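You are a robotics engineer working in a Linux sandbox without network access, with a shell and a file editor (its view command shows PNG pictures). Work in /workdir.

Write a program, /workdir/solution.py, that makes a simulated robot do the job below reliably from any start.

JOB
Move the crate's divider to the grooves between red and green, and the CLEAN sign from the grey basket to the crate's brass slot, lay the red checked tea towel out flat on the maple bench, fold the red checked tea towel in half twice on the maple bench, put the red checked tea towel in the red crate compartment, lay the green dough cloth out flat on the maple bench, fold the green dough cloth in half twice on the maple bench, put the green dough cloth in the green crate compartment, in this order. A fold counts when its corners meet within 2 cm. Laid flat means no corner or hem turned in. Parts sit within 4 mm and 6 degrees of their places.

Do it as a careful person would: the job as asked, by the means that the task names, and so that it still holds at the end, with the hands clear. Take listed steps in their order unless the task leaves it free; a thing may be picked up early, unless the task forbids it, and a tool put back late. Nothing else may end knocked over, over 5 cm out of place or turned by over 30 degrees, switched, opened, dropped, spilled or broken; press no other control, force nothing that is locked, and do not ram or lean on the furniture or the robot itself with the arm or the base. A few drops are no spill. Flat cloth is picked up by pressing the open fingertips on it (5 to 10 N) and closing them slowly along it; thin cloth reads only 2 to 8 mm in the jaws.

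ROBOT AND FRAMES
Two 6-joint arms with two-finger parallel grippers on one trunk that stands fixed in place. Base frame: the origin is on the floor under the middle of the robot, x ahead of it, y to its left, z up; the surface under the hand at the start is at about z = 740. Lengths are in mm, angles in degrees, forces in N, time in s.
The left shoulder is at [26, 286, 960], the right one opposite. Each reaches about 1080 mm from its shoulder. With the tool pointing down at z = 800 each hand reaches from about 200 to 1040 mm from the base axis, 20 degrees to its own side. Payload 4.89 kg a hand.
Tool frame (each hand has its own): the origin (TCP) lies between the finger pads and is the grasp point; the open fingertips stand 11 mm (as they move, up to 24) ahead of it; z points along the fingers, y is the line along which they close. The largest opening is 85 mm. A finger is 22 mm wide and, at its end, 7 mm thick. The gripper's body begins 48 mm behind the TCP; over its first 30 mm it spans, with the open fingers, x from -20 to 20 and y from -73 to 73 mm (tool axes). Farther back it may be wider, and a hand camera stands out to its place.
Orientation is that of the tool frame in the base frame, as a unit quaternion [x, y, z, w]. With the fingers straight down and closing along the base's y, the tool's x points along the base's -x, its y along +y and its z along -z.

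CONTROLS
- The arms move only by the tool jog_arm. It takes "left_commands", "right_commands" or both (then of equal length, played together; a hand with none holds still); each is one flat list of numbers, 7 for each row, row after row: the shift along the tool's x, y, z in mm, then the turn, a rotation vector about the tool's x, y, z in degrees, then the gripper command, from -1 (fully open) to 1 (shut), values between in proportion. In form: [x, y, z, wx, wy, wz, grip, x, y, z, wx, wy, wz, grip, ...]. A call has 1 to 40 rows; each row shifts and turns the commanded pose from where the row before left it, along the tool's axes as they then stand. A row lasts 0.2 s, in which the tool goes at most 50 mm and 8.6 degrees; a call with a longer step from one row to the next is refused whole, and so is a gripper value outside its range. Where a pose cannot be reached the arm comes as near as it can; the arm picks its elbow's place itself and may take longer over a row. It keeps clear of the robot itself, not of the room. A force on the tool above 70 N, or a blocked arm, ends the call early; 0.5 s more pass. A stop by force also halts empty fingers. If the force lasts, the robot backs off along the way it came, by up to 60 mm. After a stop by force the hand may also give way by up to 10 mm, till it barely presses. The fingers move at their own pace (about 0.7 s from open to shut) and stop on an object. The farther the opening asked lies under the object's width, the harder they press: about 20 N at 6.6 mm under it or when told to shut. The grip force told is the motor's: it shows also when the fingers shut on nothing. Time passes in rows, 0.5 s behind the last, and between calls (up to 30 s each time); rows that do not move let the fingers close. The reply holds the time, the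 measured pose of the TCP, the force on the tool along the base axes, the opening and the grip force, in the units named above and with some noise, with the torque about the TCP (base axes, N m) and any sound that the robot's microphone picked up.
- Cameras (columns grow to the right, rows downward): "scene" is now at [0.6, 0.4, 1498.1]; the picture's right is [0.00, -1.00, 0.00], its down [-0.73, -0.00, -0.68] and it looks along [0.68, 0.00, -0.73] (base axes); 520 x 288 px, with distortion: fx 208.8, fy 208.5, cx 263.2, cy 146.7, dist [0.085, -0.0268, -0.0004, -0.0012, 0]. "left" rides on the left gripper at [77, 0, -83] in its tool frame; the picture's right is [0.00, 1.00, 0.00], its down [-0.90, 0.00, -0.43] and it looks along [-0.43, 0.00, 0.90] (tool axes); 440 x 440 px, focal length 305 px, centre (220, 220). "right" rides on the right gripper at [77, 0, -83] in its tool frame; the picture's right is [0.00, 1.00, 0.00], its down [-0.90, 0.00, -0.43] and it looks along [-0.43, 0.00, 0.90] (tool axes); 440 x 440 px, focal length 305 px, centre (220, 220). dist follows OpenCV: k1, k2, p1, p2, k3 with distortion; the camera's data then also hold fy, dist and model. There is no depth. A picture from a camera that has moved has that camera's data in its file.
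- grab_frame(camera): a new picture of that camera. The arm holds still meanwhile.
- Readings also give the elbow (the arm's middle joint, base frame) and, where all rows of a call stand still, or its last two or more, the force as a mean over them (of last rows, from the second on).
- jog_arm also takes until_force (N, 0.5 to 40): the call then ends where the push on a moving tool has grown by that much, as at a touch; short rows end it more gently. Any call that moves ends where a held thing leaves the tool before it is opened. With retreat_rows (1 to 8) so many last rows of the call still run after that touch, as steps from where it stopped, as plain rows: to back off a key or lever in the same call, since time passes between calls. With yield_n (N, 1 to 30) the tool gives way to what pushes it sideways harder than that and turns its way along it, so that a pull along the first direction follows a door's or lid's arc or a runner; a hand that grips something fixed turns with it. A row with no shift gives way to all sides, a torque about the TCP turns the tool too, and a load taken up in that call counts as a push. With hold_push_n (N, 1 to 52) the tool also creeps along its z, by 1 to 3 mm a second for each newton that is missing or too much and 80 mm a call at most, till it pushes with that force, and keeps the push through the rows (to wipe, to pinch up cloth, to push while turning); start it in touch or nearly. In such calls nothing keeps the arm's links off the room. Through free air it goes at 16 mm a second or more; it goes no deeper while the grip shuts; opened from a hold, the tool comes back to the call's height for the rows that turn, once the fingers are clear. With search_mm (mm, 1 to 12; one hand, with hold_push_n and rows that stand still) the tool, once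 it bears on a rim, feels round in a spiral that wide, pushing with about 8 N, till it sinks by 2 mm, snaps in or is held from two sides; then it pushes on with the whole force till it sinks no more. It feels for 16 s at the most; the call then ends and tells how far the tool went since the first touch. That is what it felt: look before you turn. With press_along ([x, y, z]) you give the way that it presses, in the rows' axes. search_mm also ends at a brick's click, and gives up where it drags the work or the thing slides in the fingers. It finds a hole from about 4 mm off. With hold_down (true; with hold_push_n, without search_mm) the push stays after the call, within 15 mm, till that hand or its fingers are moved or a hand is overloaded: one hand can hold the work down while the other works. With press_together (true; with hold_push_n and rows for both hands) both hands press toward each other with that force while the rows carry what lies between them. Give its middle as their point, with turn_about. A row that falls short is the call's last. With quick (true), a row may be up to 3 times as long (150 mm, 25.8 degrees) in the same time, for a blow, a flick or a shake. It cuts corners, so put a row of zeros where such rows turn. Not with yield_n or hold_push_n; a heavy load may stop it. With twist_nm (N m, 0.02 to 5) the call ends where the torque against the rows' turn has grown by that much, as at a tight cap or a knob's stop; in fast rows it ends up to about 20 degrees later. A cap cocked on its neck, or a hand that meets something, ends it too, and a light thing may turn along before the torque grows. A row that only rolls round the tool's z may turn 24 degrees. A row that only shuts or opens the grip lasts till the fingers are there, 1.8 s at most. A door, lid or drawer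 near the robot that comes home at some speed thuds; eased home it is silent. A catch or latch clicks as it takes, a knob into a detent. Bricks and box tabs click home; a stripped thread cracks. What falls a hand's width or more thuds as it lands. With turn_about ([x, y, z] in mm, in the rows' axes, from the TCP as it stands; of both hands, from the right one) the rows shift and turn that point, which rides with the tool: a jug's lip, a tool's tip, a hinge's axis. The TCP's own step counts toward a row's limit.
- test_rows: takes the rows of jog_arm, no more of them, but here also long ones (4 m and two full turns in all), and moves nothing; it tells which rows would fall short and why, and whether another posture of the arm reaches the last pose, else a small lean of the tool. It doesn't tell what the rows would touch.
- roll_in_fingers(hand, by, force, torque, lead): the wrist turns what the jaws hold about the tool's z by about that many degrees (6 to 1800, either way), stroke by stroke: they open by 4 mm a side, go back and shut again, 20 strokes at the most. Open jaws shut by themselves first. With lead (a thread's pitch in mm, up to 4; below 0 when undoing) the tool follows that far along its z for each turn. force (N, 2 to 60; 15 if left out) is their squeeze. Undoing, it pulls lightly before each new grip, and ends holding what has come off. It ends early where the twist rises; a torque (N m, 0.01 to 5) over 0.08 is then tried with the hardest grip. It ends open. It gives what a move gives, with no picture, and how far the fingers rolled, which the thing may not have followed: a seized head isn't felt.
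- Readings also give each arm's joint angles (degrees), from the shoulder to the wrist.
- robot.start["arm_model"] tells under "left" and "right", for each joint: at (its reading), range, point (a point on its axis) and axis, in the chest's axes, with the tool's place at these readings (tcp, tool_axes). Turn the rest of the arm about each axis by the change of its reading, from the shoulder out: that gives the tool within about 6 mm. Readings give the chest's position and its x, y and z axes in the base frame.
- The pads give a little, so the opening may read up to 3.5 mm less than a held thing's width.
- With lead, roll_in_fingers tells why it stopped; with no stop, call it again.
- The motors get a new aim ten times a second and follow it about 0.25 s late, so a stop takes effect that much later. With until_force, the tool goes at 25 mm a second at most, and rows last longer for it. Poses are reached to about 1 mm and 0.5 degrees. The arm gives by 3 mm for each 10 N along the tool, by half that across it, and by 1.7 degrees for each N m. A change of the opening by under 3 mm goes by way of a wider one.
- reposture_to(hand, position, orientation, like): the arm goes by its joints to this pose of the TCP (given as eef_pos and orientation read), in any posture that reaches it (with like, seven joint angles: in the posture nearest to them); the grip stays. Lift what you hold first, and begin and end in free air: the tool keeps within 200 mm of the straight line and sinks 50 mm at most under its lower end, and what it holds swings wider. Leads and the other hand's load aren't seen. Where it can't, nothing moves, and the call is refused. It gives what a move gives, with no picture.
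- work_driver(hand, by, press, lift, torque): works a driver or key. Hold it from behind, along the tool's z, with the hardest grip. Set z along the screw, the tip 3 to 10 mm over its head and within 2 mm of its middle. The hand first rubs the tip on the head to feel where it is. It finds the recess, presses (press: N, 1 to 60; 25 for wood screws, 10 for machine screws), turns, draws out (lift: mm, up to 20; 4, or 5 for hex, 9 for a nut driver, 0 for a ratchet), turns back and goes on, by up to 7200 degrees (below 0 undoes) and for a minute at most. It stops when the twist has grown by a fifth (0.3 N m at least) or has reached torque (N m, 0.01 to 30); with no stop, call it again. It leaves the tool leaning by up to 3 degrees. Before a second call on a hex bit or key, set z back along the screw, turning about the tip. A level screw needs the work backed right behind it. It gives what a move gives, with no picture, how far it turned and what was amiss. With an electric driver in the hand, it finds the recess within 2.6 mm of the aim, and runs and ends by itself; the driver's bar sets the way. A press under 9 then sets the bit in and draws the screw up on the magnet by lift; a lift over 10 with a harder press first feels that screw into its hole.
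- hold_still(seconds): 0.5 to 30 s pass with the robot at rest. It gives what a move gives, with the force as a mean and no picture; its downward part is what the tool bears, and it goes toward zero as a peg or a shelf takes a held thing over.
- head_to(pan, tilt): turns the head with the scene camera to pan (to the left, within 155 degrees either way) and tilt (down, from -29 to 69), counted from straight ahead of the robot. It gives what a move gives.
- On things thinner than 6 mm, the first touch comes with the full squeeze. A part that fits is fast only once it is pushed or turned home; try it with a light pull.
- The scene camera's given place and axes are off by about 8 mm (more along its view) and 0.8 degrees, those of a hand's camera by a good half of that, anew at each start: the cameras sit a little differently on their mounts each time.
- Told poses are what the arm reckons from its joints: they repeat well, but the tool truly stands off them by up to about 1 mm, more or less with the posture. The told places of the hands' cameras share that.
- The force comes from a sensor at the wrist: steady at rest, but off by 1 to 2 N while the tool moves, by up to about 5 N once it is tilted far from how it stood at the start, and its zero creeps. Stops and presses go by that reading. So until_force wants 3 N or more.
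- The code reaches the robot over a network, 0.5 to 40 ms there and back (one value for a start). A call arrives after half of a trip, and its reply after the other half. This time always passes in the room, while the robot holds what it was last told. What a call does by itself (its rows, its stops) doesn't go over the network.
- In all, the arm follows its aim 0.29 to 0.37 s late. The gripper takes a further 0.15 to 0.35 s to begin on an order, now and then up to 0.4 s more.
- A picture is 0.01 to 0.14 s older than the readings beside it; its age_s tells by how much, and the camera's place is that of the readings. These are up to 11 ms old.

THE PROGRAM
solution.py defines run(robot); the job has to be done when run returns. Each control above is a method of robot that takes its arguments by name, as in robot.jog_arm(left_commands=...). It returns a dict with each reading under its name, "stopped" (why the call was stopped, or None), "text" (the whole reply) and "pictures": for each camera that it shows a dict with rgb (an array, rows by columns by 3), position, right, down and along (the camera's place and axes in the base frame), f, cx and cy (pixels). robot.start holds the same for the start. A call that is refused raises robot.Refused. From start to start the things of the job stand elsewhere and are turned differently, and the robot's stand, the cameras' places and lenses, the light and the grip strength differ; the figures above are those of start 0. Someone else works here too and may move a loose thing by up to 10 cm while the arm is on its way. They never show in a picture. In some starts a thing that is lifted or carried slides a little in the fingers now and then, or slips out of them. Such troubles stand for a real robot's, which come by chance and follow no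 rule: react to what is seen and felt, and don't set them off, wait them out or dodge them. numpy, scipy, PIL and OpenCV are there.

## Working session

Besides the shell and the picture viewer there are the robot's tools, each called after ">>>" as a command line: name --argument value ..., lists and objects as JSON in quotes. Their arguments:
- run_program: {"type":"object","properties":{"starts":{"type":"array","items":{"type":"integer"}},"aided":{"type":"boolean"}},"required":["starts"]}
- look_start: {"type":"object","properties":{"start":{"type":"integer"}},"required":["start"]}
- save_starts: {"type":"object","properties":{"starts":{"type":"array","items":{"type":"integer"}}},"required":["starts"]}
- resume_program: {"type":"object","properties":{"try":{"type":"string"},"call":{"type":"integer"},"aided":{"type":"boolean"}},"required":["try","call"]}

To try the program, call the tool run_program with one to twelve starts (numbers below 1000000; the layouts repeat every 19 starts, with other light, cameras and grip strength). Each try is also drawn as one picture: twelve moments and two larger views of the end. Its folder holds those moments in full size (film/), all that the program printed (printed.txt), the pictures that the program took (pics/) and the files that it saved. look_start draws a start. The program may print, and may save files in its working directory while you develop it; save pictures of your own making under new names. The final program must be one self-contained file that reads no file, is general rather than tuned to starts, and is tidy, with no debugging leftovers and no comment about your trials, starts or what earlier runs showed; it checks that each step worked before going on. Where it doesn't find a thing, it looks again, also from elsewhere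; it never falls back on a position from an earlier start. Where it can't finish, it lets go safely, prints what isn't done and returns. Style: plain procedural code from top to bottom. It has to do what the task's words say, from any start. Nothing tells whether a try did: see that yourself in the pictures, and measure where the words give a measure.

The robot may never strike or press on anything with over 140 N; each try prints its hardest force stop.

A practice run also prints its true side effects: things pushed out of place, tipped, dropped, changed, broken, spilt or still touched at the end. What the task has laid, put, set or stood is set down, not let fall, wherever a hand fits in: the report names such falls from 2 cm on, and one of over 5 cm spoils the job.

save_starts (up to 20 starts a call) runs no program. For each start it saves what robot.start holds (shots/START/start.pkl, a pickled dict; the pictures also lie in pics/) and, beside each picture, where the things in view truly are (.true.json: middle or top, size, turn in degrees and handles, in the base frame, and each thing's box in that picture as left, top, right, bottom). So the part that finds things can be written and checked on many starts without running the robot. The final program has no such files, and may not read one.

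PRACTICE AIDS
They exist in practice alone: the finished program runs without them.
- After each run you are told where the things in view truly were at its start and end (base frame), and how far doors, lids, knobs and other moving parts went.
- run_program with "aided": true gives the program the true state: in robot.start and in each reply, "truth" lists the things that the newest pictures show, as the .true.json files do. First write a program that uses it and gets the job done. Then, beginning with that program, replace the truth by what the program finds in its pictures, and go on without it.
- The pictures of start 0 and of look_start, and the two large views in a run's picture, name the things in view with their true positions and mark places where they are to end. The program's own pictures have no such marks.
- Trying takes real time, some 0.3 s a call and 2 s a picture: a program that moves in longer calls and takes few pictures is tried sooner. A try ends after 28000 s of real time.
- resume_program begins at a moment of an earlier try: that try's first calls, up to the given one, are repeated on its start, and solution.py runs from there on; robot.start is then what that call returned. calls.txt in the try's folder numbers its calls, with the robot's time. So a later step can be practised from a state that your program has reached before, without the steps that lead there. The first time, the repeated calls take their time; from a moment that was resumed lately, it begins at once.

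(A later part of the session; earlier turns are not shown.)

```bash
cd /workdir && wc -l src/*.py && cat src/g_flat.py
```

```text
  239 src/a_motion.py
   76 src/b_vision.py
  232 src/c_find.py
   63 src/d_crate.py
  165 src/d_fallen.py
  181 src/d_plates.py
  124 src/e_see.py
  111 src/f_cloth.py
  129 src/g_flat.py
  219 src/h_fold.py
   54 src/i_main.py
 1593 total


# ---------------------------------------------------------------- laying a cloth out flat

def measure_edge():
    """Look closely at the bench's near edge."""
    for distance in (260, 320, 380):
        middle = (state["bench"][0] + 5, state["work"][1])
        near = near_edge_in(look("right", at(middle, BENCH), distance, -bearing("right", middle)), middle)
        if near is not None:
            state["bench"][0], state["work"][0] = near, max(near + 190, 590)
            return
    raise RuntimeError("the bench's edge cannot be seen")


def basket_grips(picture, cloth):
    """Grips on the two corners of a cloth that lie toward the basket's middle, or None."""
    basket = state["basket"]
    spots = grid((0, 0), 200, 0, CELL)[..., :2]
    rgb = sample(picture, np.dstack([world(basket, spots), np.full(spots.shape[:2], FLOOR + 12)]))
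    own, other = (dyed_like(rgb, each) & within(spots, BASKET_HALF - 8)
                  for each in (cloth, TOWEL if cloth is DOUGH_CLOTH else DOUGH_CLOTH))
    if own.sum() * CELL ** 2 < 1500:
        return None
    body = shrunk(grown(own, 30), 30 - cloth["border"])
    fit_for = (cv2.blur(body.astype(np.float32), (13, 33)) > 0.85) & within(spots, BASKET_HALF - (57, 27))
    if other.sum() * CELL ** 2 > 1500:
        fit_for &= ~grown(other, 45)
    if not fit_for.any():
        return None
    inward = -np.sign(spots[own][:, 0].mean())
    points = [world(basket, spots[fit_for][(spots[fit_for] @ (0.5 * inward, side)).argmax()]) for side in (-1, 1)]
    grips = {hand: (point, reaching(hand, at(point, BASKET_RIM), tool(yaw), yaw))
             for hand, point, yaw in zip(HANDS, points, (basket[2] + 90, basket[2] - 90))}
    return grips if points[0][1] - points[1][1] > 140 else {"left": grips["left"]}


def edge_grips(outline, cloth, wanted):
    """Grips just inside the corners of the outline's truest edge, the heading in which it faces, and the size along it."""
    corners, options = corners_of(outline), []
    for first, second in zip(corners, np.roll(corners, -1, axis=0)):
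        along, length = unit(second - first), gap(first, second)
        facing = heading(along) - 90
        points = [on_cloth(outline, corner + side * 18 * along + 31 * across(along), across(along))
                  for corner, side in ((first, 1), (second, -1))]
        if gap(*points) > (120 if abs(along[1]) > 0.75 else 225):
            size = cloth["size"][::-1] if abs(length - cloth["size"][1]) < 20 else cloth["size"]
            blunt = sum(abs(angle_at(outline, corner, 30) - 95) for corner in (first, second))
            score = 40 * way(facing) @ way(wanted) + 0.5 * length - blunt - 8 * np.clip(abs(length - size[0]) - 8, 0, 12)
            options.append((score, pair(*points, (-0.3 * along[0], 1)), facing, size))
    return max(options, key=lambda option: option[0])[1:] if options else corner_grip(outline, cloth)


def corner_grip(outline, cloth):
    """Grip of one hand on the outline's outermost corner, the heading in which it points, and the size as it hangs."""
    corners, middle = corners_of(outline), outline.mean(axis=0)
    tip = corners[(np.linalg.norm(corners - middle, axis=1) + corners @ (0.05, -0.05)).argmax()]
    inward = unit(middle - tip)
    grips = {"right": (on_cloth(outline, tip + 35 * inward, inward), tool(heading(inward) % 180 - 90))}
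    return grips, heading(-inward), (0, 0.82 * np.hypot(*cloth["size"]))


def on_cloth(outline, point, closing):
    """The place nearest to a point at which both open fingertips stand on the cloth and over the bench."""
    spots = grid(point, 60, 0, 4)[..., :2].reshape(-1, 2)
    spots = spots[spots[:, 0] > state["bench"][0] + 25]
    for spot in spots[np.argsort(np.linalg.norm(spots - point, axis=1))]:
        if all(cv2.pointPolygonTest(outline.astype(np.float32), tuple(spot + side * 13 * closing), True) > 9 for side in (1, -1)):
            return spot
    return point


def lay_out(grips, facing, size, smooth=False):
    """Lift a cloth by an edge, draw that edge taut, drag the cloth down on the bench and on request smooth the edge out."""
    length, drop = np.array(size) - 30
    line = grips["left"][0] - grips["right"][0] if len(grips) == 2 else way((facing + 90) % 180)
    spin = wrap(90 - heading(line))
    lay = state["lay"] = 180 * (abs(wrap(facing + spin)) > 90)
    middle = state["cloth"] = np.maximum(state["work"], (state["bench"][0] + drop / 2 + 48, -np.inf))
    goal = moved(grips, middle, spin)
    follow([over(grips, lay, 0, 0.45 * drop + 50),
            over(moved(grips, 0.6 * middle_of(grips) + 0.4 * middle, spin / 2), lay, 0, drop + 60),
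            over(goal, lay, -100, drop + 50)], 180, rest=3)
    slack = length - np.linalg.norm(line)
    if len(grips) == 2 and slack > 20 and holds(grips):
        step = over(moved(goal, middle, 0, slack), lay, -100, drop + 50)
        move({hand: [step[hand]] for hand in grips}, speed=15, until_force=3.5)
        span = gap(*(pose(hand)[0] + pose(hand)[1][:, 2] * TIPS for hand in HANDS))
        goal = moved(goal, middle, 0, span - np.linalg.norm(line) - 10)
    start, end, hem = -drop / 2 - 75, drop / 2 - 75 * smooth, 28 if smooth else 42
    follow([over(goal, lay, *step) for step in ((start, drop + 30), (start + 10, drop - 14), (end - 25, hem + 22, -9),
                                                (end + hem / 3.5, hem, -9))], 150, rest=2)
    follow([over(goal, lay, end, 7, -9)], 90)
    if smooth and holds(grips):
        gather(goal, 60, 5, 9, {hand: way(lay) * 80 + unit(point - middle) * 12 for hand, (point, _) in goal.items()})
    else:
        set_jaws({hand: 50 for hand in grips}, rest=0)


def fetch(cloth):
    """Take a cloth from the basket to the bench."""
    for _ in range(4):
        travel({"right": parked("right")})
        grips = basket_grips(find("basket"), cloth)
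        if grips is None or pinch(grips, 42, FLOOR + 3):
            break
    if grips is not None:
        lay_out(grips, 180, cloth["size"])


def lay_flat(cloth):
    """Lay a cloth out by one edge after the other, or by a corner while it stays doubled, until it lies flat. Gives its corners."""
    share = 0
    for lays in range(20):
        outline = see(cloth, 500)
        if outline is None:
            fetch(cloth)
        elif lies_flat(outline, cloth, min(lays // 2, 6)):
            return corners_of(outline)
        else:
            before, share = share, area(outline) / np.prod(cloth["size"])
            if share < 0.7 and abs(share - before) < 0.05:
                (grips, facing, size), share = corner_grip(outline, cloth), 0
            else:
                grips, facing, size = edge_grips(outline, cloth, state["lay"] + 160)
            state["lay"] = facing
            if pinch(grips, 46):
                lay_out(grips, facing, size, smooth=len(grips) == 2 and share > 0.6)
    raise RuntimeError(f"the {cloth['name']} does not lie flat")
```

```bash
cd /workdir && cat src/f_cloth.py src/i_main.py
```

```text
# ---------------------------------------------------------------- handling the cloths
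# Grips are {hand: (place of the fingertips, orientation)}.

def tips_ahead(width):
    return np.interp(width, [0, 30, 50, 70, 85], [TIPS, 23.7, 21, 16.3, 10.7])


def reaching(hand, tips, orientation, toward):
    """The orientation, leant toward a heading as far as the arm needs to bring its fingertips to a point."""
    for lean in range(0, 46, 3):
        facing = leaning(lean, toward) @ orientation
        if spare(hand, tips - facing[:, 2] * TIPS, facing) > 0:
            return facing
    return orientation


def pair(first, second, leftward=(-0.3, 1)):
    """Grips of both hands on two points, with the jaws closing across the line between them."""
    splay = np.clip((170 - gap(first, second)) / 5.5, 0, 15)
    flips = [(0, 0), (0, 180), (180, 0)] if gap(first, second) > 235 else [(0, 0)]
    options = []
    for points, flip in itertools.product(((first, second), (second, first)), flips):
        yaws = wrap(heading(points[1] - points[0]) + np.array([0, 180]) + flip)
        grips = {hand: (point, tool(yaw, splay)) for hand, point, yaw in zip(HANDS, points, yaws)}
        ease = min(spare(hand, at(point, 800), facing) for hand, (point, facing) in grips.items())
        options.append((min(ease, 0) * 10 + (points[0] - points[1]) @ leftward - np.abs(yaws).sum() / 10 - 9 * any(flip), grips))
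    return max(options, key=lambda option: option[0])[1]


def middle_of(grips):
    return np.mean([point for point, _ in grips.values()], axis=0)


def moved(grips, middle, spin=0.0, widen=0.0):
    """The grips about another middle, turned and drawn apart."""
    twist, old = turn(UP * spin), middle_of(grips)
    return {hand: (middle + twist[:2, :2] @ (point - old + unit(point - old) * widen / 2), twist @ facing)
            for hand, (point, facing) in grips.items()}


def between(first, second, part):
    return {hand: (point + (second[hand][0] - point) * part, facing @ turn(turn_between(facing, second[hand][1]) * part))
            for hand, (point, facing) in first.items()}


def over(grips, lay, ahead, height, lean=0.0, width=None):
    """Waypoint with the fingertips some way ahead of the grips along a heading, at a height over the bench."""
    step = {}
    for hand, (point, facing) in grips.items():
        tips = at(point + way(lay) * ahead, BENCH + height)
        facing = reaching(hand, tips, leaning(lean, lay) @ facing, bearing(hand, tips))
        step[hand] = (tips - facing[:, 2] * TIPS, facing, width)
    return step


def follow(steps, speed, **options):
    """Lead hands through waypoints, also where cloth leaves a hand or an arm falls short. Tells what else stopped them."""
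    for _ in range(4):
        stop = move({hand: [step[hand] for step in steps] for hand in steps[0]}, speed, **options)
        if not slipped(stop) and stop != "out of reach":
            return stop
        nearest = np.argmin([sum(gap(pose(hand)[0], step[hand][0]) for hand in step) for step in steps])
        steps = steps[min(nearest + (stop == "out of reach"), len(steps) - 1):]
    return None


def holds(grips, thinnest=0.8, thickest=16):
    return all(thinnest < opening(hand) < thickest for hand in grips)


def settle_on(grips, width, surface=BENCH):
    """Bring open fingertips down to just over a cloth."""
    travel({hand: (at(point, surface + 8) - facing[:, 2] * tips_ahead(width), facing)
            for hand, (point, facing) in grips.items()}, width)


def press(hand, push):
    """Let the fingertips sink until they bear on the cloth."""
    for _ in range(6):
        move({hand: []}, rest=6, hold_push_n=push)
        if force(hand)[2] > 0.6 * push:
            return


def gather(hands, width, push, pace, drags=None):
    """Press the fingertips on a cloth, move them along it to an opening by `pace` mm a row, and drag them on."""
    starts, wait, pulls = {hand: state["width"][hand] for hand in hands}, 6, 8 if drags else 0
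    for _ in range(5):
        count = max(1, round(abs(max(starts.values()) - width) / pace))
        rows = {hand: [[0.15 * (-1) ** index, 0, 0, 0, 0, 0, grip_value(w)] for index, w in
                       enumerate([start] * wait + [*np.linspace(start, width, count + 1)[1:]] + [width] * 3)]
                + [[*(at(drags[hand], 0) @ pose(hand)[1] / pulls), 0, 0, 0, grip_value(width)] for _ in range(pulls)]
                for hand, start in starts.items()}
        if play(rows, hold_push_n=push) in (None, "out of reach"):
            break
        starts, wait = {hand: opening(hand) for hand in hands}, 0
    state["width"].update({hand: width for hand in hands})


def pinch(grips, width, surface=BENCH, thickest=16):
    """Pinch up a ridge with each hand and lift it a little. Where a hand has none, all let go. Tells whether they hold."""
    settle_on(grips, width, surface)
    gather(grips, 0, 7, 6)
    if holds(grips):
        move({hand: [step] for hand, step in over(grips, 0, 0, surface - BENCH + 60).items()}, 120, rest=1)
    if holds(grips, thickest=thickest):
        return True
    follow([over(grips, 0, 0, surface - BENCH + 15, 0, jaws) for jaws in (None, 40)], 120)
    return False


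# ---------------------------------------------------------------- the job

def put_away(cloth):
    """Lay a cloth out flat, fold it twice and stow it; undo folds that come out badly and begin anew."""
    travel({"right": parked("right")}, OPEN)
    slide("basket", state["aside"]["basket"])
    fetch(cloth)
    for leeway in (0, 0, 1, 2, 3, 5):
        corners = fold_once(cloth, lay_flat(cloth))
        if is_folded(corners, cloth, 1, leeway):
            corners = fold_again(cloth, corners)
        if is_folded(corners, cloth, 2, leeway):
            if stow(cloth, corners):
                return
        elif is_folded(corners, cloth, 2, ROUGHLY):
            undo_two_folds(cloth, corners)
        elif is_folded(corners, cloth, 1, ROUGHLY):
            undo_one_fold(cloth, corners)
    raise RuntimeError(f"the {cloth['name']} does not come out folded")


def put_back():
    for name in THINGS:
        travel({hand: parked(hand) for hand in HANDS}, OPEN)
        find(name)
        slide(name, state["homes"][name])


def let_go():
    """Set down whatever the hands hold, open them and take them away."""
    for hand in HANDS:
        if state["width"][hand] == 0 and opening(hand) > 0.8:
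            lower(hand, FLOOR + TIPS, 5)
            set_jaws({hand: 30}, rest=0)
    travel({hand: parked(hand) for hand in HANDS}, OPEN)


def run(robot):
    wake(robot)
    steps = [("moving the divider", (survey, plan_room, move_divider)),
             ("moving the CLEAN sign", (move_sign,)),
             ("folding and stowing the tea towel", (measure_edge, lambda: put_away(TOWEL))),
             ("folding and stowing the dough cloth", (lambda: put_away(DOUGH_CLOTH),)),
             ("sliding the crate and the basket back", (put_back,))]
    try:
        while steps:
            for action in steps[0][1]:
                action()
            steps.pop(0)
    except (RuntimeError, robot.Refused) as trouble:
        print(f"Stopped, since {trouble}. Not done: {', '.join(name for name, _ in steps)}.")
    let_go()
```

```bash
cd /workdir && cat src/e_see.py src/h_fold.py
```

```text
# ---------------------------------------------------------------- seeing the cloths

TOWEL = {"name": "tea towel", "size": (420.0, 298.0), "side": RED, "curl": 16, "roll": 2.0, "creep": 7,
         "dye": REDNESS, "depth": 0.16, "border": 14, "unlike_wood": np.array([0.2, -1.2, 1])}
DOUGH_CLOTH = {"name": "dough cloth", "size": (280.0, 280.0), "side": GREEN, "curl": 24, "roll": 3.5, "creep": 3,
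               "dye": np.array([-1.5, 2, -0.5]), "depth": 0.07, "border": 0, "unlike_wood": np.array([-1, 0.4, 0.6])}
CELL = 1.5


def grown(mask, mm):
    return ndimage.distance_transform_edt(~mask) * CELL <= mm


def shrunk(mask, mm):
    return ndimage.distance_transform_edt(mask) * CELL > mm


def largest(mask):
    labels, count = ndimage.label(mask)
    return labels == 1 + np.bincount(labels.ravel())[1:].argmax() if count else mask


def dyed_like(rgb, cloth):
    return ndimage.binary_opening(hue(rgb, cloth["dye"]) > cloth["depth"], iterations=2)


def behind(picture, table, name):
    """Which points of a table the crate or the basket hides from the camera."""
    half = {"crate": (212, CRATE_SIDE + 12), "basket": BASKET_HALF + (12, 5)}[name]
    eye = picture["position"]
    parts = np.linspace(0, (BASKET_RIM - BENCH) / (eye[2] - BENCH), 3)
    return np.any([within(local(state[name], (table + (eye - table) * part)[..., :2]), half) for part in parts], axis=0)


def outline_in(picture, cloth, middle):
    """Outline of a cloth that lies on the bench or juts over its near edge, counterclockwise, or None."""
    table = grid(middle, 420, BENCH + 4, CELL)
    rgb = cv2.GaussianBlur(sample(picture, table), (0, 0), 0.8)
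    depth = table[..., 0] - state["bench"][0]
    free = ~behind(picture, table, "crate") & ~behind(picture, table, "basket") & (rgb.max(axis=-1) > 30) & (depth > -70)
    dyed = dyed_like(rgb, cloth) & free
    if dyed.sum() * CELL ** 2 < 1500:
        return None
    core = largest(shrunk(grown(dyed, 24), 24))
    near = grown(core, 28)
    ring = grown(core, 55) & ~near & free & (depth > 5)
    value = hue(rgb, cloth["unlike_wood"])
    ring &= value < np.percentile(value[ring], 92)
    wood = cv2.GaussianBlur(value * ring, (0, 0), 25) / (cv2.GaussianBlur(ring.astype(np.float32), (0, 0), 25) + 1e-6)
    on_bench = value > (wood + np.percentile(value[core], 30)) / 2
    on_floor = rgb[..., 1] > 0.7 * np.percentile(rgb[..., 1][core], 50)
    mask = (on_bench | (depth < -6)) & (on_floor | (depth > 8)) & near & free | dyed
    mask = largest(ndimage.binary_opening(ndimage.binary_fill_holes(mask), iterations=2))
    cells = cv2.findContours(mask.astype(np.uint8), cv2.RETR_EXTERNAL, cv2.CHAIN_APPROX_NONE)[0][0][:, 0]
    return table[cells[:, 1], cells[:, 0], :2]


def see(cloth, distance):
    """Outline of a cloth on the bench, from a view that shows all of it; None if it is not there."""
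    middle = state["cloth"]
    for swing in (0, 0, 25, -25):
        travel({"left": (at((560, state["work"][1] + 360), 1020), tool(-45)),
                "right": viewpoint("right", at(middle + (distance / 8.5, 0), BENCH), distance, swing - bearing("right", middle))},
               OPEN, rest=2)
        picture = photo("right")
        outline = outline_in(picture, cloth, middle)
        middle = state["work"] if outline is None else (outline.min(axis=0) + outline.max(axis=0)) / 2
        if outline is not None:
            pixels = project(picture, np.column_stack([outline, np.full(len(outline), BENCH)]))
            if (within(pixels - (220, 131), (214, 128)) | within(pixels - (220, 300), (92, 100))).all():
                break
        distance = min(distance + 90, 600)
    state["cloth"] = middle
    return outline


def area(outline):
    return cv2.contourArea(outline.astype(np.float32))


def corner_toward(outline, diagonal):
    """The outline's outermost corner toward a heading, as though it were square."""
    tip = outline[(outline @ way(diagonal)).argmax()]
    around = outline[np.linalg.norm(outline - tip, axis=1) < 14]
    return sum(side * (around @ side).max() for side in (way(diagonal - 45), way(diagonal + 45)))


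def corners_of(outline):
    """The outline's four outermost corners: near right, far right, far left, near left."""
    angle = (cv2.minAreaRect(outline.astype(np.float32))[2] + 45) % 90 - 45
    return np.array([corner_toward(outline, angle + diagonal) for diagonal in (-135, -45, 45, 135)])


def corner_near(picture, cloth, guess, diagonal):
    """A corner of the cloth that points toward a heading, from a close view; the guess where it does not show."""
    table = grid(guess, 36, BENCH + 3, 0.5)
    rgb = cv2.GaussianBlur(sample(picture, table), (0, 0), 1.5)
    value, lit = hue(rgb, cloth["unlike_wood"]), rgb.max(axis=-1) > 0.45 * np.median(rgb.max(axis=-1))
    wood, dye = np.percentile(value[lit], (25, 94))
    mask = largest(ndimage.binary_opening((value > (wood + dye) / 2) & lit, iterations=3))
    corner = corner_toward(table[mask][:, :2], diagonal) if dye - wood > 0.04 and mask.any() else guess
    return corner if gap(corner, guess) < 32 else guess


def sides_of(corners):
    """Lengths of the right, far, left and near side."""
    return np.linalg.norm(np.roll(corners, -1, axis=0) - corners, axis=1)


def angle_at(outline, corner, radius=16):
    """The outline's angle near a corner, in degrees."""
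    tip = outline[np.linalg.norm(outline - corner, axis=1).argmin()]
    around = outline[np.linalg.norm(outline - tip, axis=1) < radius]
    return 2 * np.degrees(np.arcsin(np.linalg.norm(around[:, None] - around, axis=2).max() / (2 * radius)))


def lies_flat(outline, cloth, lays):
    """Whether the outline has the cloth's whole area, whole sides and square corners. Each lay rounds these a little."""
    corners, (length, width) = corners_of(outline), cloth["size"]
    return (area(outline) > (length - 11) * (width - 11)
            and (sides_of(corners) > np.array([width, length] * 2) - cloth["curl"] - lays).all()
            and all(angle_at(outline, corner) < 120 + 4 * lays for corner in corners))


# ---------------------------------------------------------------- folding

FOLD_JUT, STOW_JUT = 20.0, 24.0
INSET = 42.0
DRAWN = 7.0
ROUGHLY = 25.0
SPRING = np.array([5.0, 1.0])


def is_folded(corners, cloth, folds, leeway):
    """Whether corners have the sides that one or two exact folds give. Layers that miss each other change them."""
    if corners is None:
        return False
    excess = sides_of(corners) - np.array(cloth["size"][::-1] * 2) / ((folds, 2) * 2)
    least, most = {1: ((-6, -9, -15, -12), (8, 4, 15, 5)), 2: ((-13, -8, -20, -8), (cloth["creep"], 6.5, 15, 17))}[folds]
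    return bool(((excess + leeway > least) & (excess - leeway < most)).all())


def corners_seen(cloth):
    outline = see(cloth, 415)
    return None if outline is None else corners_of(outline)


def fold_once(cloth, corners):
    """Pinch up the flat cloth's middle line, let the halves hang side by side and drag them down together."""
    near, far = (corners[0] + corners[3]) / 2, (corners[1] + corners[2]) / 2
    along = unit(far - near)
    near -= across(along) * cloth["roll"]
    skew = turn(UP * np.clip(0.9 * (corners[1] - corners[2]) @ along - 8, -10, 10))
    grips = {hand: (point, skew @ facing) for hand, (point, facing) in pair(near + along * 14, far - along * 14).items()}
    if not pinch(grips, 40):
        return None
    drop = cloth["size"][0] / 2
    goal, start = moved(grips, state["work"] + (0, 105), -heading(along)), -drop - 85
    follow([over(grips, 90, 0, 0.6 * drop), over(goal, 90, start + drop / 2, drop + 10), over(goal, 90, start, drop + 5)],
           150, rest=2)
    follow([over(goal, 90, start + ahead, z) for ahead, z in
            ((25, drop - 30), (70, drop - 80), (80, drop - 45), (drop + 20, 30), (drop + 40, 14), (drop + 85, 12))], 130)
    set_jaws({hand: 45 for hand in grips}, rest=0)
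    state["cloth"] = state["work"]
    return corners_seen(cloth)


def jut_out(cloth, corners, side, jut):
    """Slide a folded cloth under the fingertips until one of its sides juts over the near edge. Gives its corners.

    The jutting hem droops into shade, so its place is reckoned from the far corners."""
    near, lengths = state["bench"][0], sides_of(corners)[[side - 3, side - 1]]
    for tolerance in (6, 8, 11):
        first, second, middle = corners[side], corners[side - 3], corners.mean(axis=0)
        along = unit(second - first)
        depth = 21 + max(jut, near - min(first[0], second[0]))
        spot = (first + second) / 2 + across(along) * depth
        grips, spin = {"right": (spot, tool(heading(along) + 90))}, wrap(-90 - heading(along))
        state["cloth"] = (near - jut + depth, state["work"][1]) - turn(UP * spin)[:2, :2] @ (spot - middle)
        settle_on(grips, OPEN, BENCH + 6)
        press("right", 7)
        path = []
        for part in np.linspace(0, 1, 13)[1:]:
            twist = turn(UP * spin * part)
            place = middle + (state["cloth"] - middle) * part + twist[:2, :2] @ (spot - middle)
            path.append((at(place, pose("right")[0][2]), twist @ grips["right"][1], None))
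        move({"right": path}, speed=100, hold_push_n=7)
        corners, side = corners_seen(cloth), 3
        if corners is None:
            break
        corners[[0, 3], 0] = corners[[1, 2], 0] - lengths
        if (np.abs(near - jut - corners[[0, 3], 0]) < (tolerance, tolerance + 6)).all():
            return corners
    return None


def scoop_lean():
    """How far the fingers may lean away from the robot at the bench's edge, with the wrist clear of the trunk."""
    return np.interp(state["bench"][0], (250, 295), (24, 35))


def clamp(grips, layers):
    """Bring the lower finger up under the layers that jut over the edge and shut on them. Tells whether all are held."""
    lean = scoop_lean()

    def lower_tip(ahead, height, width):
        tips = (ahead, height) + way(lean) * width / 2 + way(lean - 90) * (TIPS - tips_ahead(width))
        return over(grips, 0, *tips, lean, width)

    travel({hand: step[:2] for hand, step in lower_tip(-40, 12, OPEN).items()}, OPEN)
    follow([lower_tip(*step) for step in (
        (-36, -14, OPEN), (-23, -26, OPEN), (-10, -30, OPEN), (-9, -22, 76), (-8, -14, 66), (-7, -7, 56), (-6, -2, 48),
        (-5, 2, 40), (-4, 4, 32), (-3, 5, 24), (-2, 6, 16), (-1, 6.5, 8), (0, 7, 0))], 80, rest=1)
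    if holds(grips, thinnest=0.35 + 0.8 * layers):
        return True
    follow([lower_tip(*step) for step in ((-8, 0, 24), (-14, -6, 48), (-26, -12, 80), (-38, -10, 80), (-38, 30, 80))], 50)
    return False


def lay_down(grips, lay, height, lean, widths):
    """Open leaning fingers by stages and draw them off the clamped hem, so that it tips over flat."""
    for stage, width in enumerate(widths):
        follow([over(grips, lay, *(way(90 - lean) * (8 * stage + back) + (0, height)), -lean, width) for back in (1, 3, 5, 7)], 70)
    follow([over(grips, lay, lean * 0.8, height + 22, -lean), over(grips, lay, lean * 1.2, height + 80, -lean)], 70)


def turn_over(cloth, corners, grips):
    """Turn the clamped near corners over onto the far ones, and look where these lie before setting down."""
    ends = {"right": (0, 1, -45), "left": (3, 2, 45)}
    targets = {hand: corners[far] - (DRAWN, 0) for hand, (_, far, _) in ends.items()}

    def aim():
        right, left = (targets[hand] + (grips[hand][0] - corners[near]) * (-1, 1) - SPRING
                       for hand, (near, _, _) in ends.items())
        span = gap(grips["right"][0], grips["left"][0])
        return {"right": (right, grips["right"][1]), "left": (right + unit(left - right) * span, grips["left"][1])}

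    def arch(twelfths):
        height = 0.375 * gap(middle_of(grips), middle_of(aim()))
        follow([over(between(grips, aim(), (1 - np.cos(np.pi * part)) / 2), 0, 0, 7 + 4 * part + height * np.sin(np.pi * part),
                     scoop_lean() * (1 - part) - 45 * part) for part in np.array(twelfths) / 12], 100, rest=2)

    arch(range(1, 11))
    for hand, (_, _, diagonal) in ends.items():
        targets[hand] = corner_near(photo(hand), cloth, targets[hand], diagonal)
    arch((11, 12))
    for hand in HANDS:
        lay_down({hand: aim()[hand]}, 0, 11, 45, (16, 32))
    state["cloth"] = middle_of(aim()) - (45, 0)


def fold_again(cloth, corners):
    """Take the halved cloth by its near end and fold it away from the robot."""
    near = state["bench"][0]
    for more in (0, 5, 10):
        corners = jut_out(cloth, corners, 3, FOLD_JUT + more)
        if not is_folded(corners, cloth, 1, ROUGHLY):
            break
        grips = pair(np.array([near, corners[0][1] + 16]), np.array([near, corners[3][1] - 15]))
        if clamp(grips, 2):
            turn_over(cloth, corners, grips)
            break
    return corners_seen(cloth)


def peel(grips):
    """Pinch up no more than the top layer. Tells whether it is held."""
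    return any(pinch(grips, width, BENCH + 4, thickest) for width, thickest in ((31, 2.6), (28, 2.6), (36, 2.6), (32, 3.6), (42, 3.6)))


def undo_one_fold(cloth, corners):
    """Take the upper layer of a halved cloth by its free corners and lay the cloth out by them."""
    along = unit(corners[1] - corners[0])
    inset = max(24, state["bench"][0] + 14 - corners[0][0])
    grips = pair(corners[0] + inset * along + 34 * across(along), corners[1] - 18 * along + 34 * across(along))
    if peel(grips):
        lay_out(grips, heading(along) - 90, cloth["size"][::-1], smooth=True)


def undo_two_folds(cloth, corners):
    """Turn the packet's top corner back with one hand, take the next with the other and lay the cloth out by them."""
    along = unit(corners[2] - corners[1])
    spot = corners[1] + 22 * along + 32 * across(along)
    back = unit(across(corners[2] - corners[0]))
    grips = pair(spot, spot + back * max(2 * (corners[0] - spot) @ back, 135))
    first, aside = {"left": (spot, tool(heading(along)))}, {"left": grips["left"]}
    travel({"right": parked("right")})
    if peel(first):
        follow([over(between(first, aside, part), 0, 0, z) for part, z in ((0.33, 65), (0.67, 60), (1, 30))], 120)
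        held = peel({"right": (spot, leaning(10, heading(back)) @ tool(heading(along)))})
        lay_out(grips if held else aside, heading(back) + 90, cloth["size"])


# ---------------------------------------------------------------- stowing

def carry(cloth, grips, aside):
    """Lift the clamped packet, draw it over the crate's wall and lay it down in its compartment."""
    crate, side, length = state["crate"], cloth["side"], cloth["size"][0] / 2
    lay, drop, end = (crate[2] + 90) % 180 - 180, length - STOW_JUT, length / 2 - STOW_JUT - 7
    goal = moved(grips, world(crate, (side * (CRATE_ENDS[side] + 3) / 2, 0)) + way(lay + 90) * aside, lay + 180)
    hanging, beside = moved(grips, middle_of(grips) + (0.85 * drop, 0)), moved(goal, middle_of(goal) - way(lay) * 170)
    follow([over(grips, 0, ahead * drop, z * drop, lean) for ahead, z, lean in ((0.1, 0.3, 28), (0.35, 0.68, 15), (0.7, 0.95, 5))]
           + [over(between(hanging, beside, part), 0, 0, drop + 35) for part in (0, 0.5, 1)], 120, rest=3)
    follow([over(goal, lay, *step) for step in ((-100, drop + 25, -5), (end - 0.55 * drop, 0.75 * drop + 15, -12),
                                                (end - 30, 50, -20), (end - 8, 24, -20), (end, 17, -20))], 100, rest=1)
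    lay_down(moved(goal, middle_of(goal) + way(lay) * end), lay, 17, 20, (16,))


def packet_in(picture, cloth):
    """Whether the white of the cloth's pattern shows in its compartment, spread no wider than on a packet."""
    middle = (cloth["side"] * CRATE_ENDS[cloth["side"]] / 2, 0)
    spots = grid(middle, 140, 0, CELL)[..., :2]
    rgb = sample(picture, np.dstack([world(state["crate"], spots), np.full(spots.shape[:2], FLOOR + 10)]))
    pale = rgb.min(axis=-1)
    white = (pale > 1.35 * cv2.morphologyEx(pale, cv2.MORPH_OPEN, np.ones((23, 23)))) & (pale > 0.63 * rgb.max(axis=-1))
    white = ndimage.binary_opening(white & ~dyed_like(rgb, cloth), np.ones((2, 2)))
    spots = spots[white & within(spots - middle, (abs(middle[0]) - 8, CRATE_SIDE - 6))]
    return (len(spots) * CELL ** 2 > 500
            and np.ptp(np.percentile(spots, (2, 98), axis=0), axis=0).max() < cloth["size"][0] / 2 + 22)


def stow(cloth, corners):
    """Turn the packet's open side over the bench's edge, clamp it near its corners and carry it to the crate.

    A packet that falls open there is brought back to the bench. Tells whether it lies in the crate."""
    for side, more in ((0, 0), (3, 4), (3, 8)):
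        corners = jut_out(cloth, corners, side, STOW_JUT + more)
        if corners is None:
            break
        find("crate")
        grips = {"right": (np.array([state["bench"][0], corners[0][1] + INSET]), tool(-90))}
        if clamp(grips, 4):
            carry(cloth, grips, gap(corners[0], corners[3]) / 2 - INSET)
            state["filled"] = True
            if any(packet_in(find("crate"), cloth) for _ in range(2)):
                return True
            grips = {"right": (grooves(cloth["side"] * 90)[:2], tool())}
            if any(pinch(grips, width, FLOOR + 8) for width in (42, 50, 58)):
                lay_out(grips, 180, cloth["size"])
            break
    return False
```

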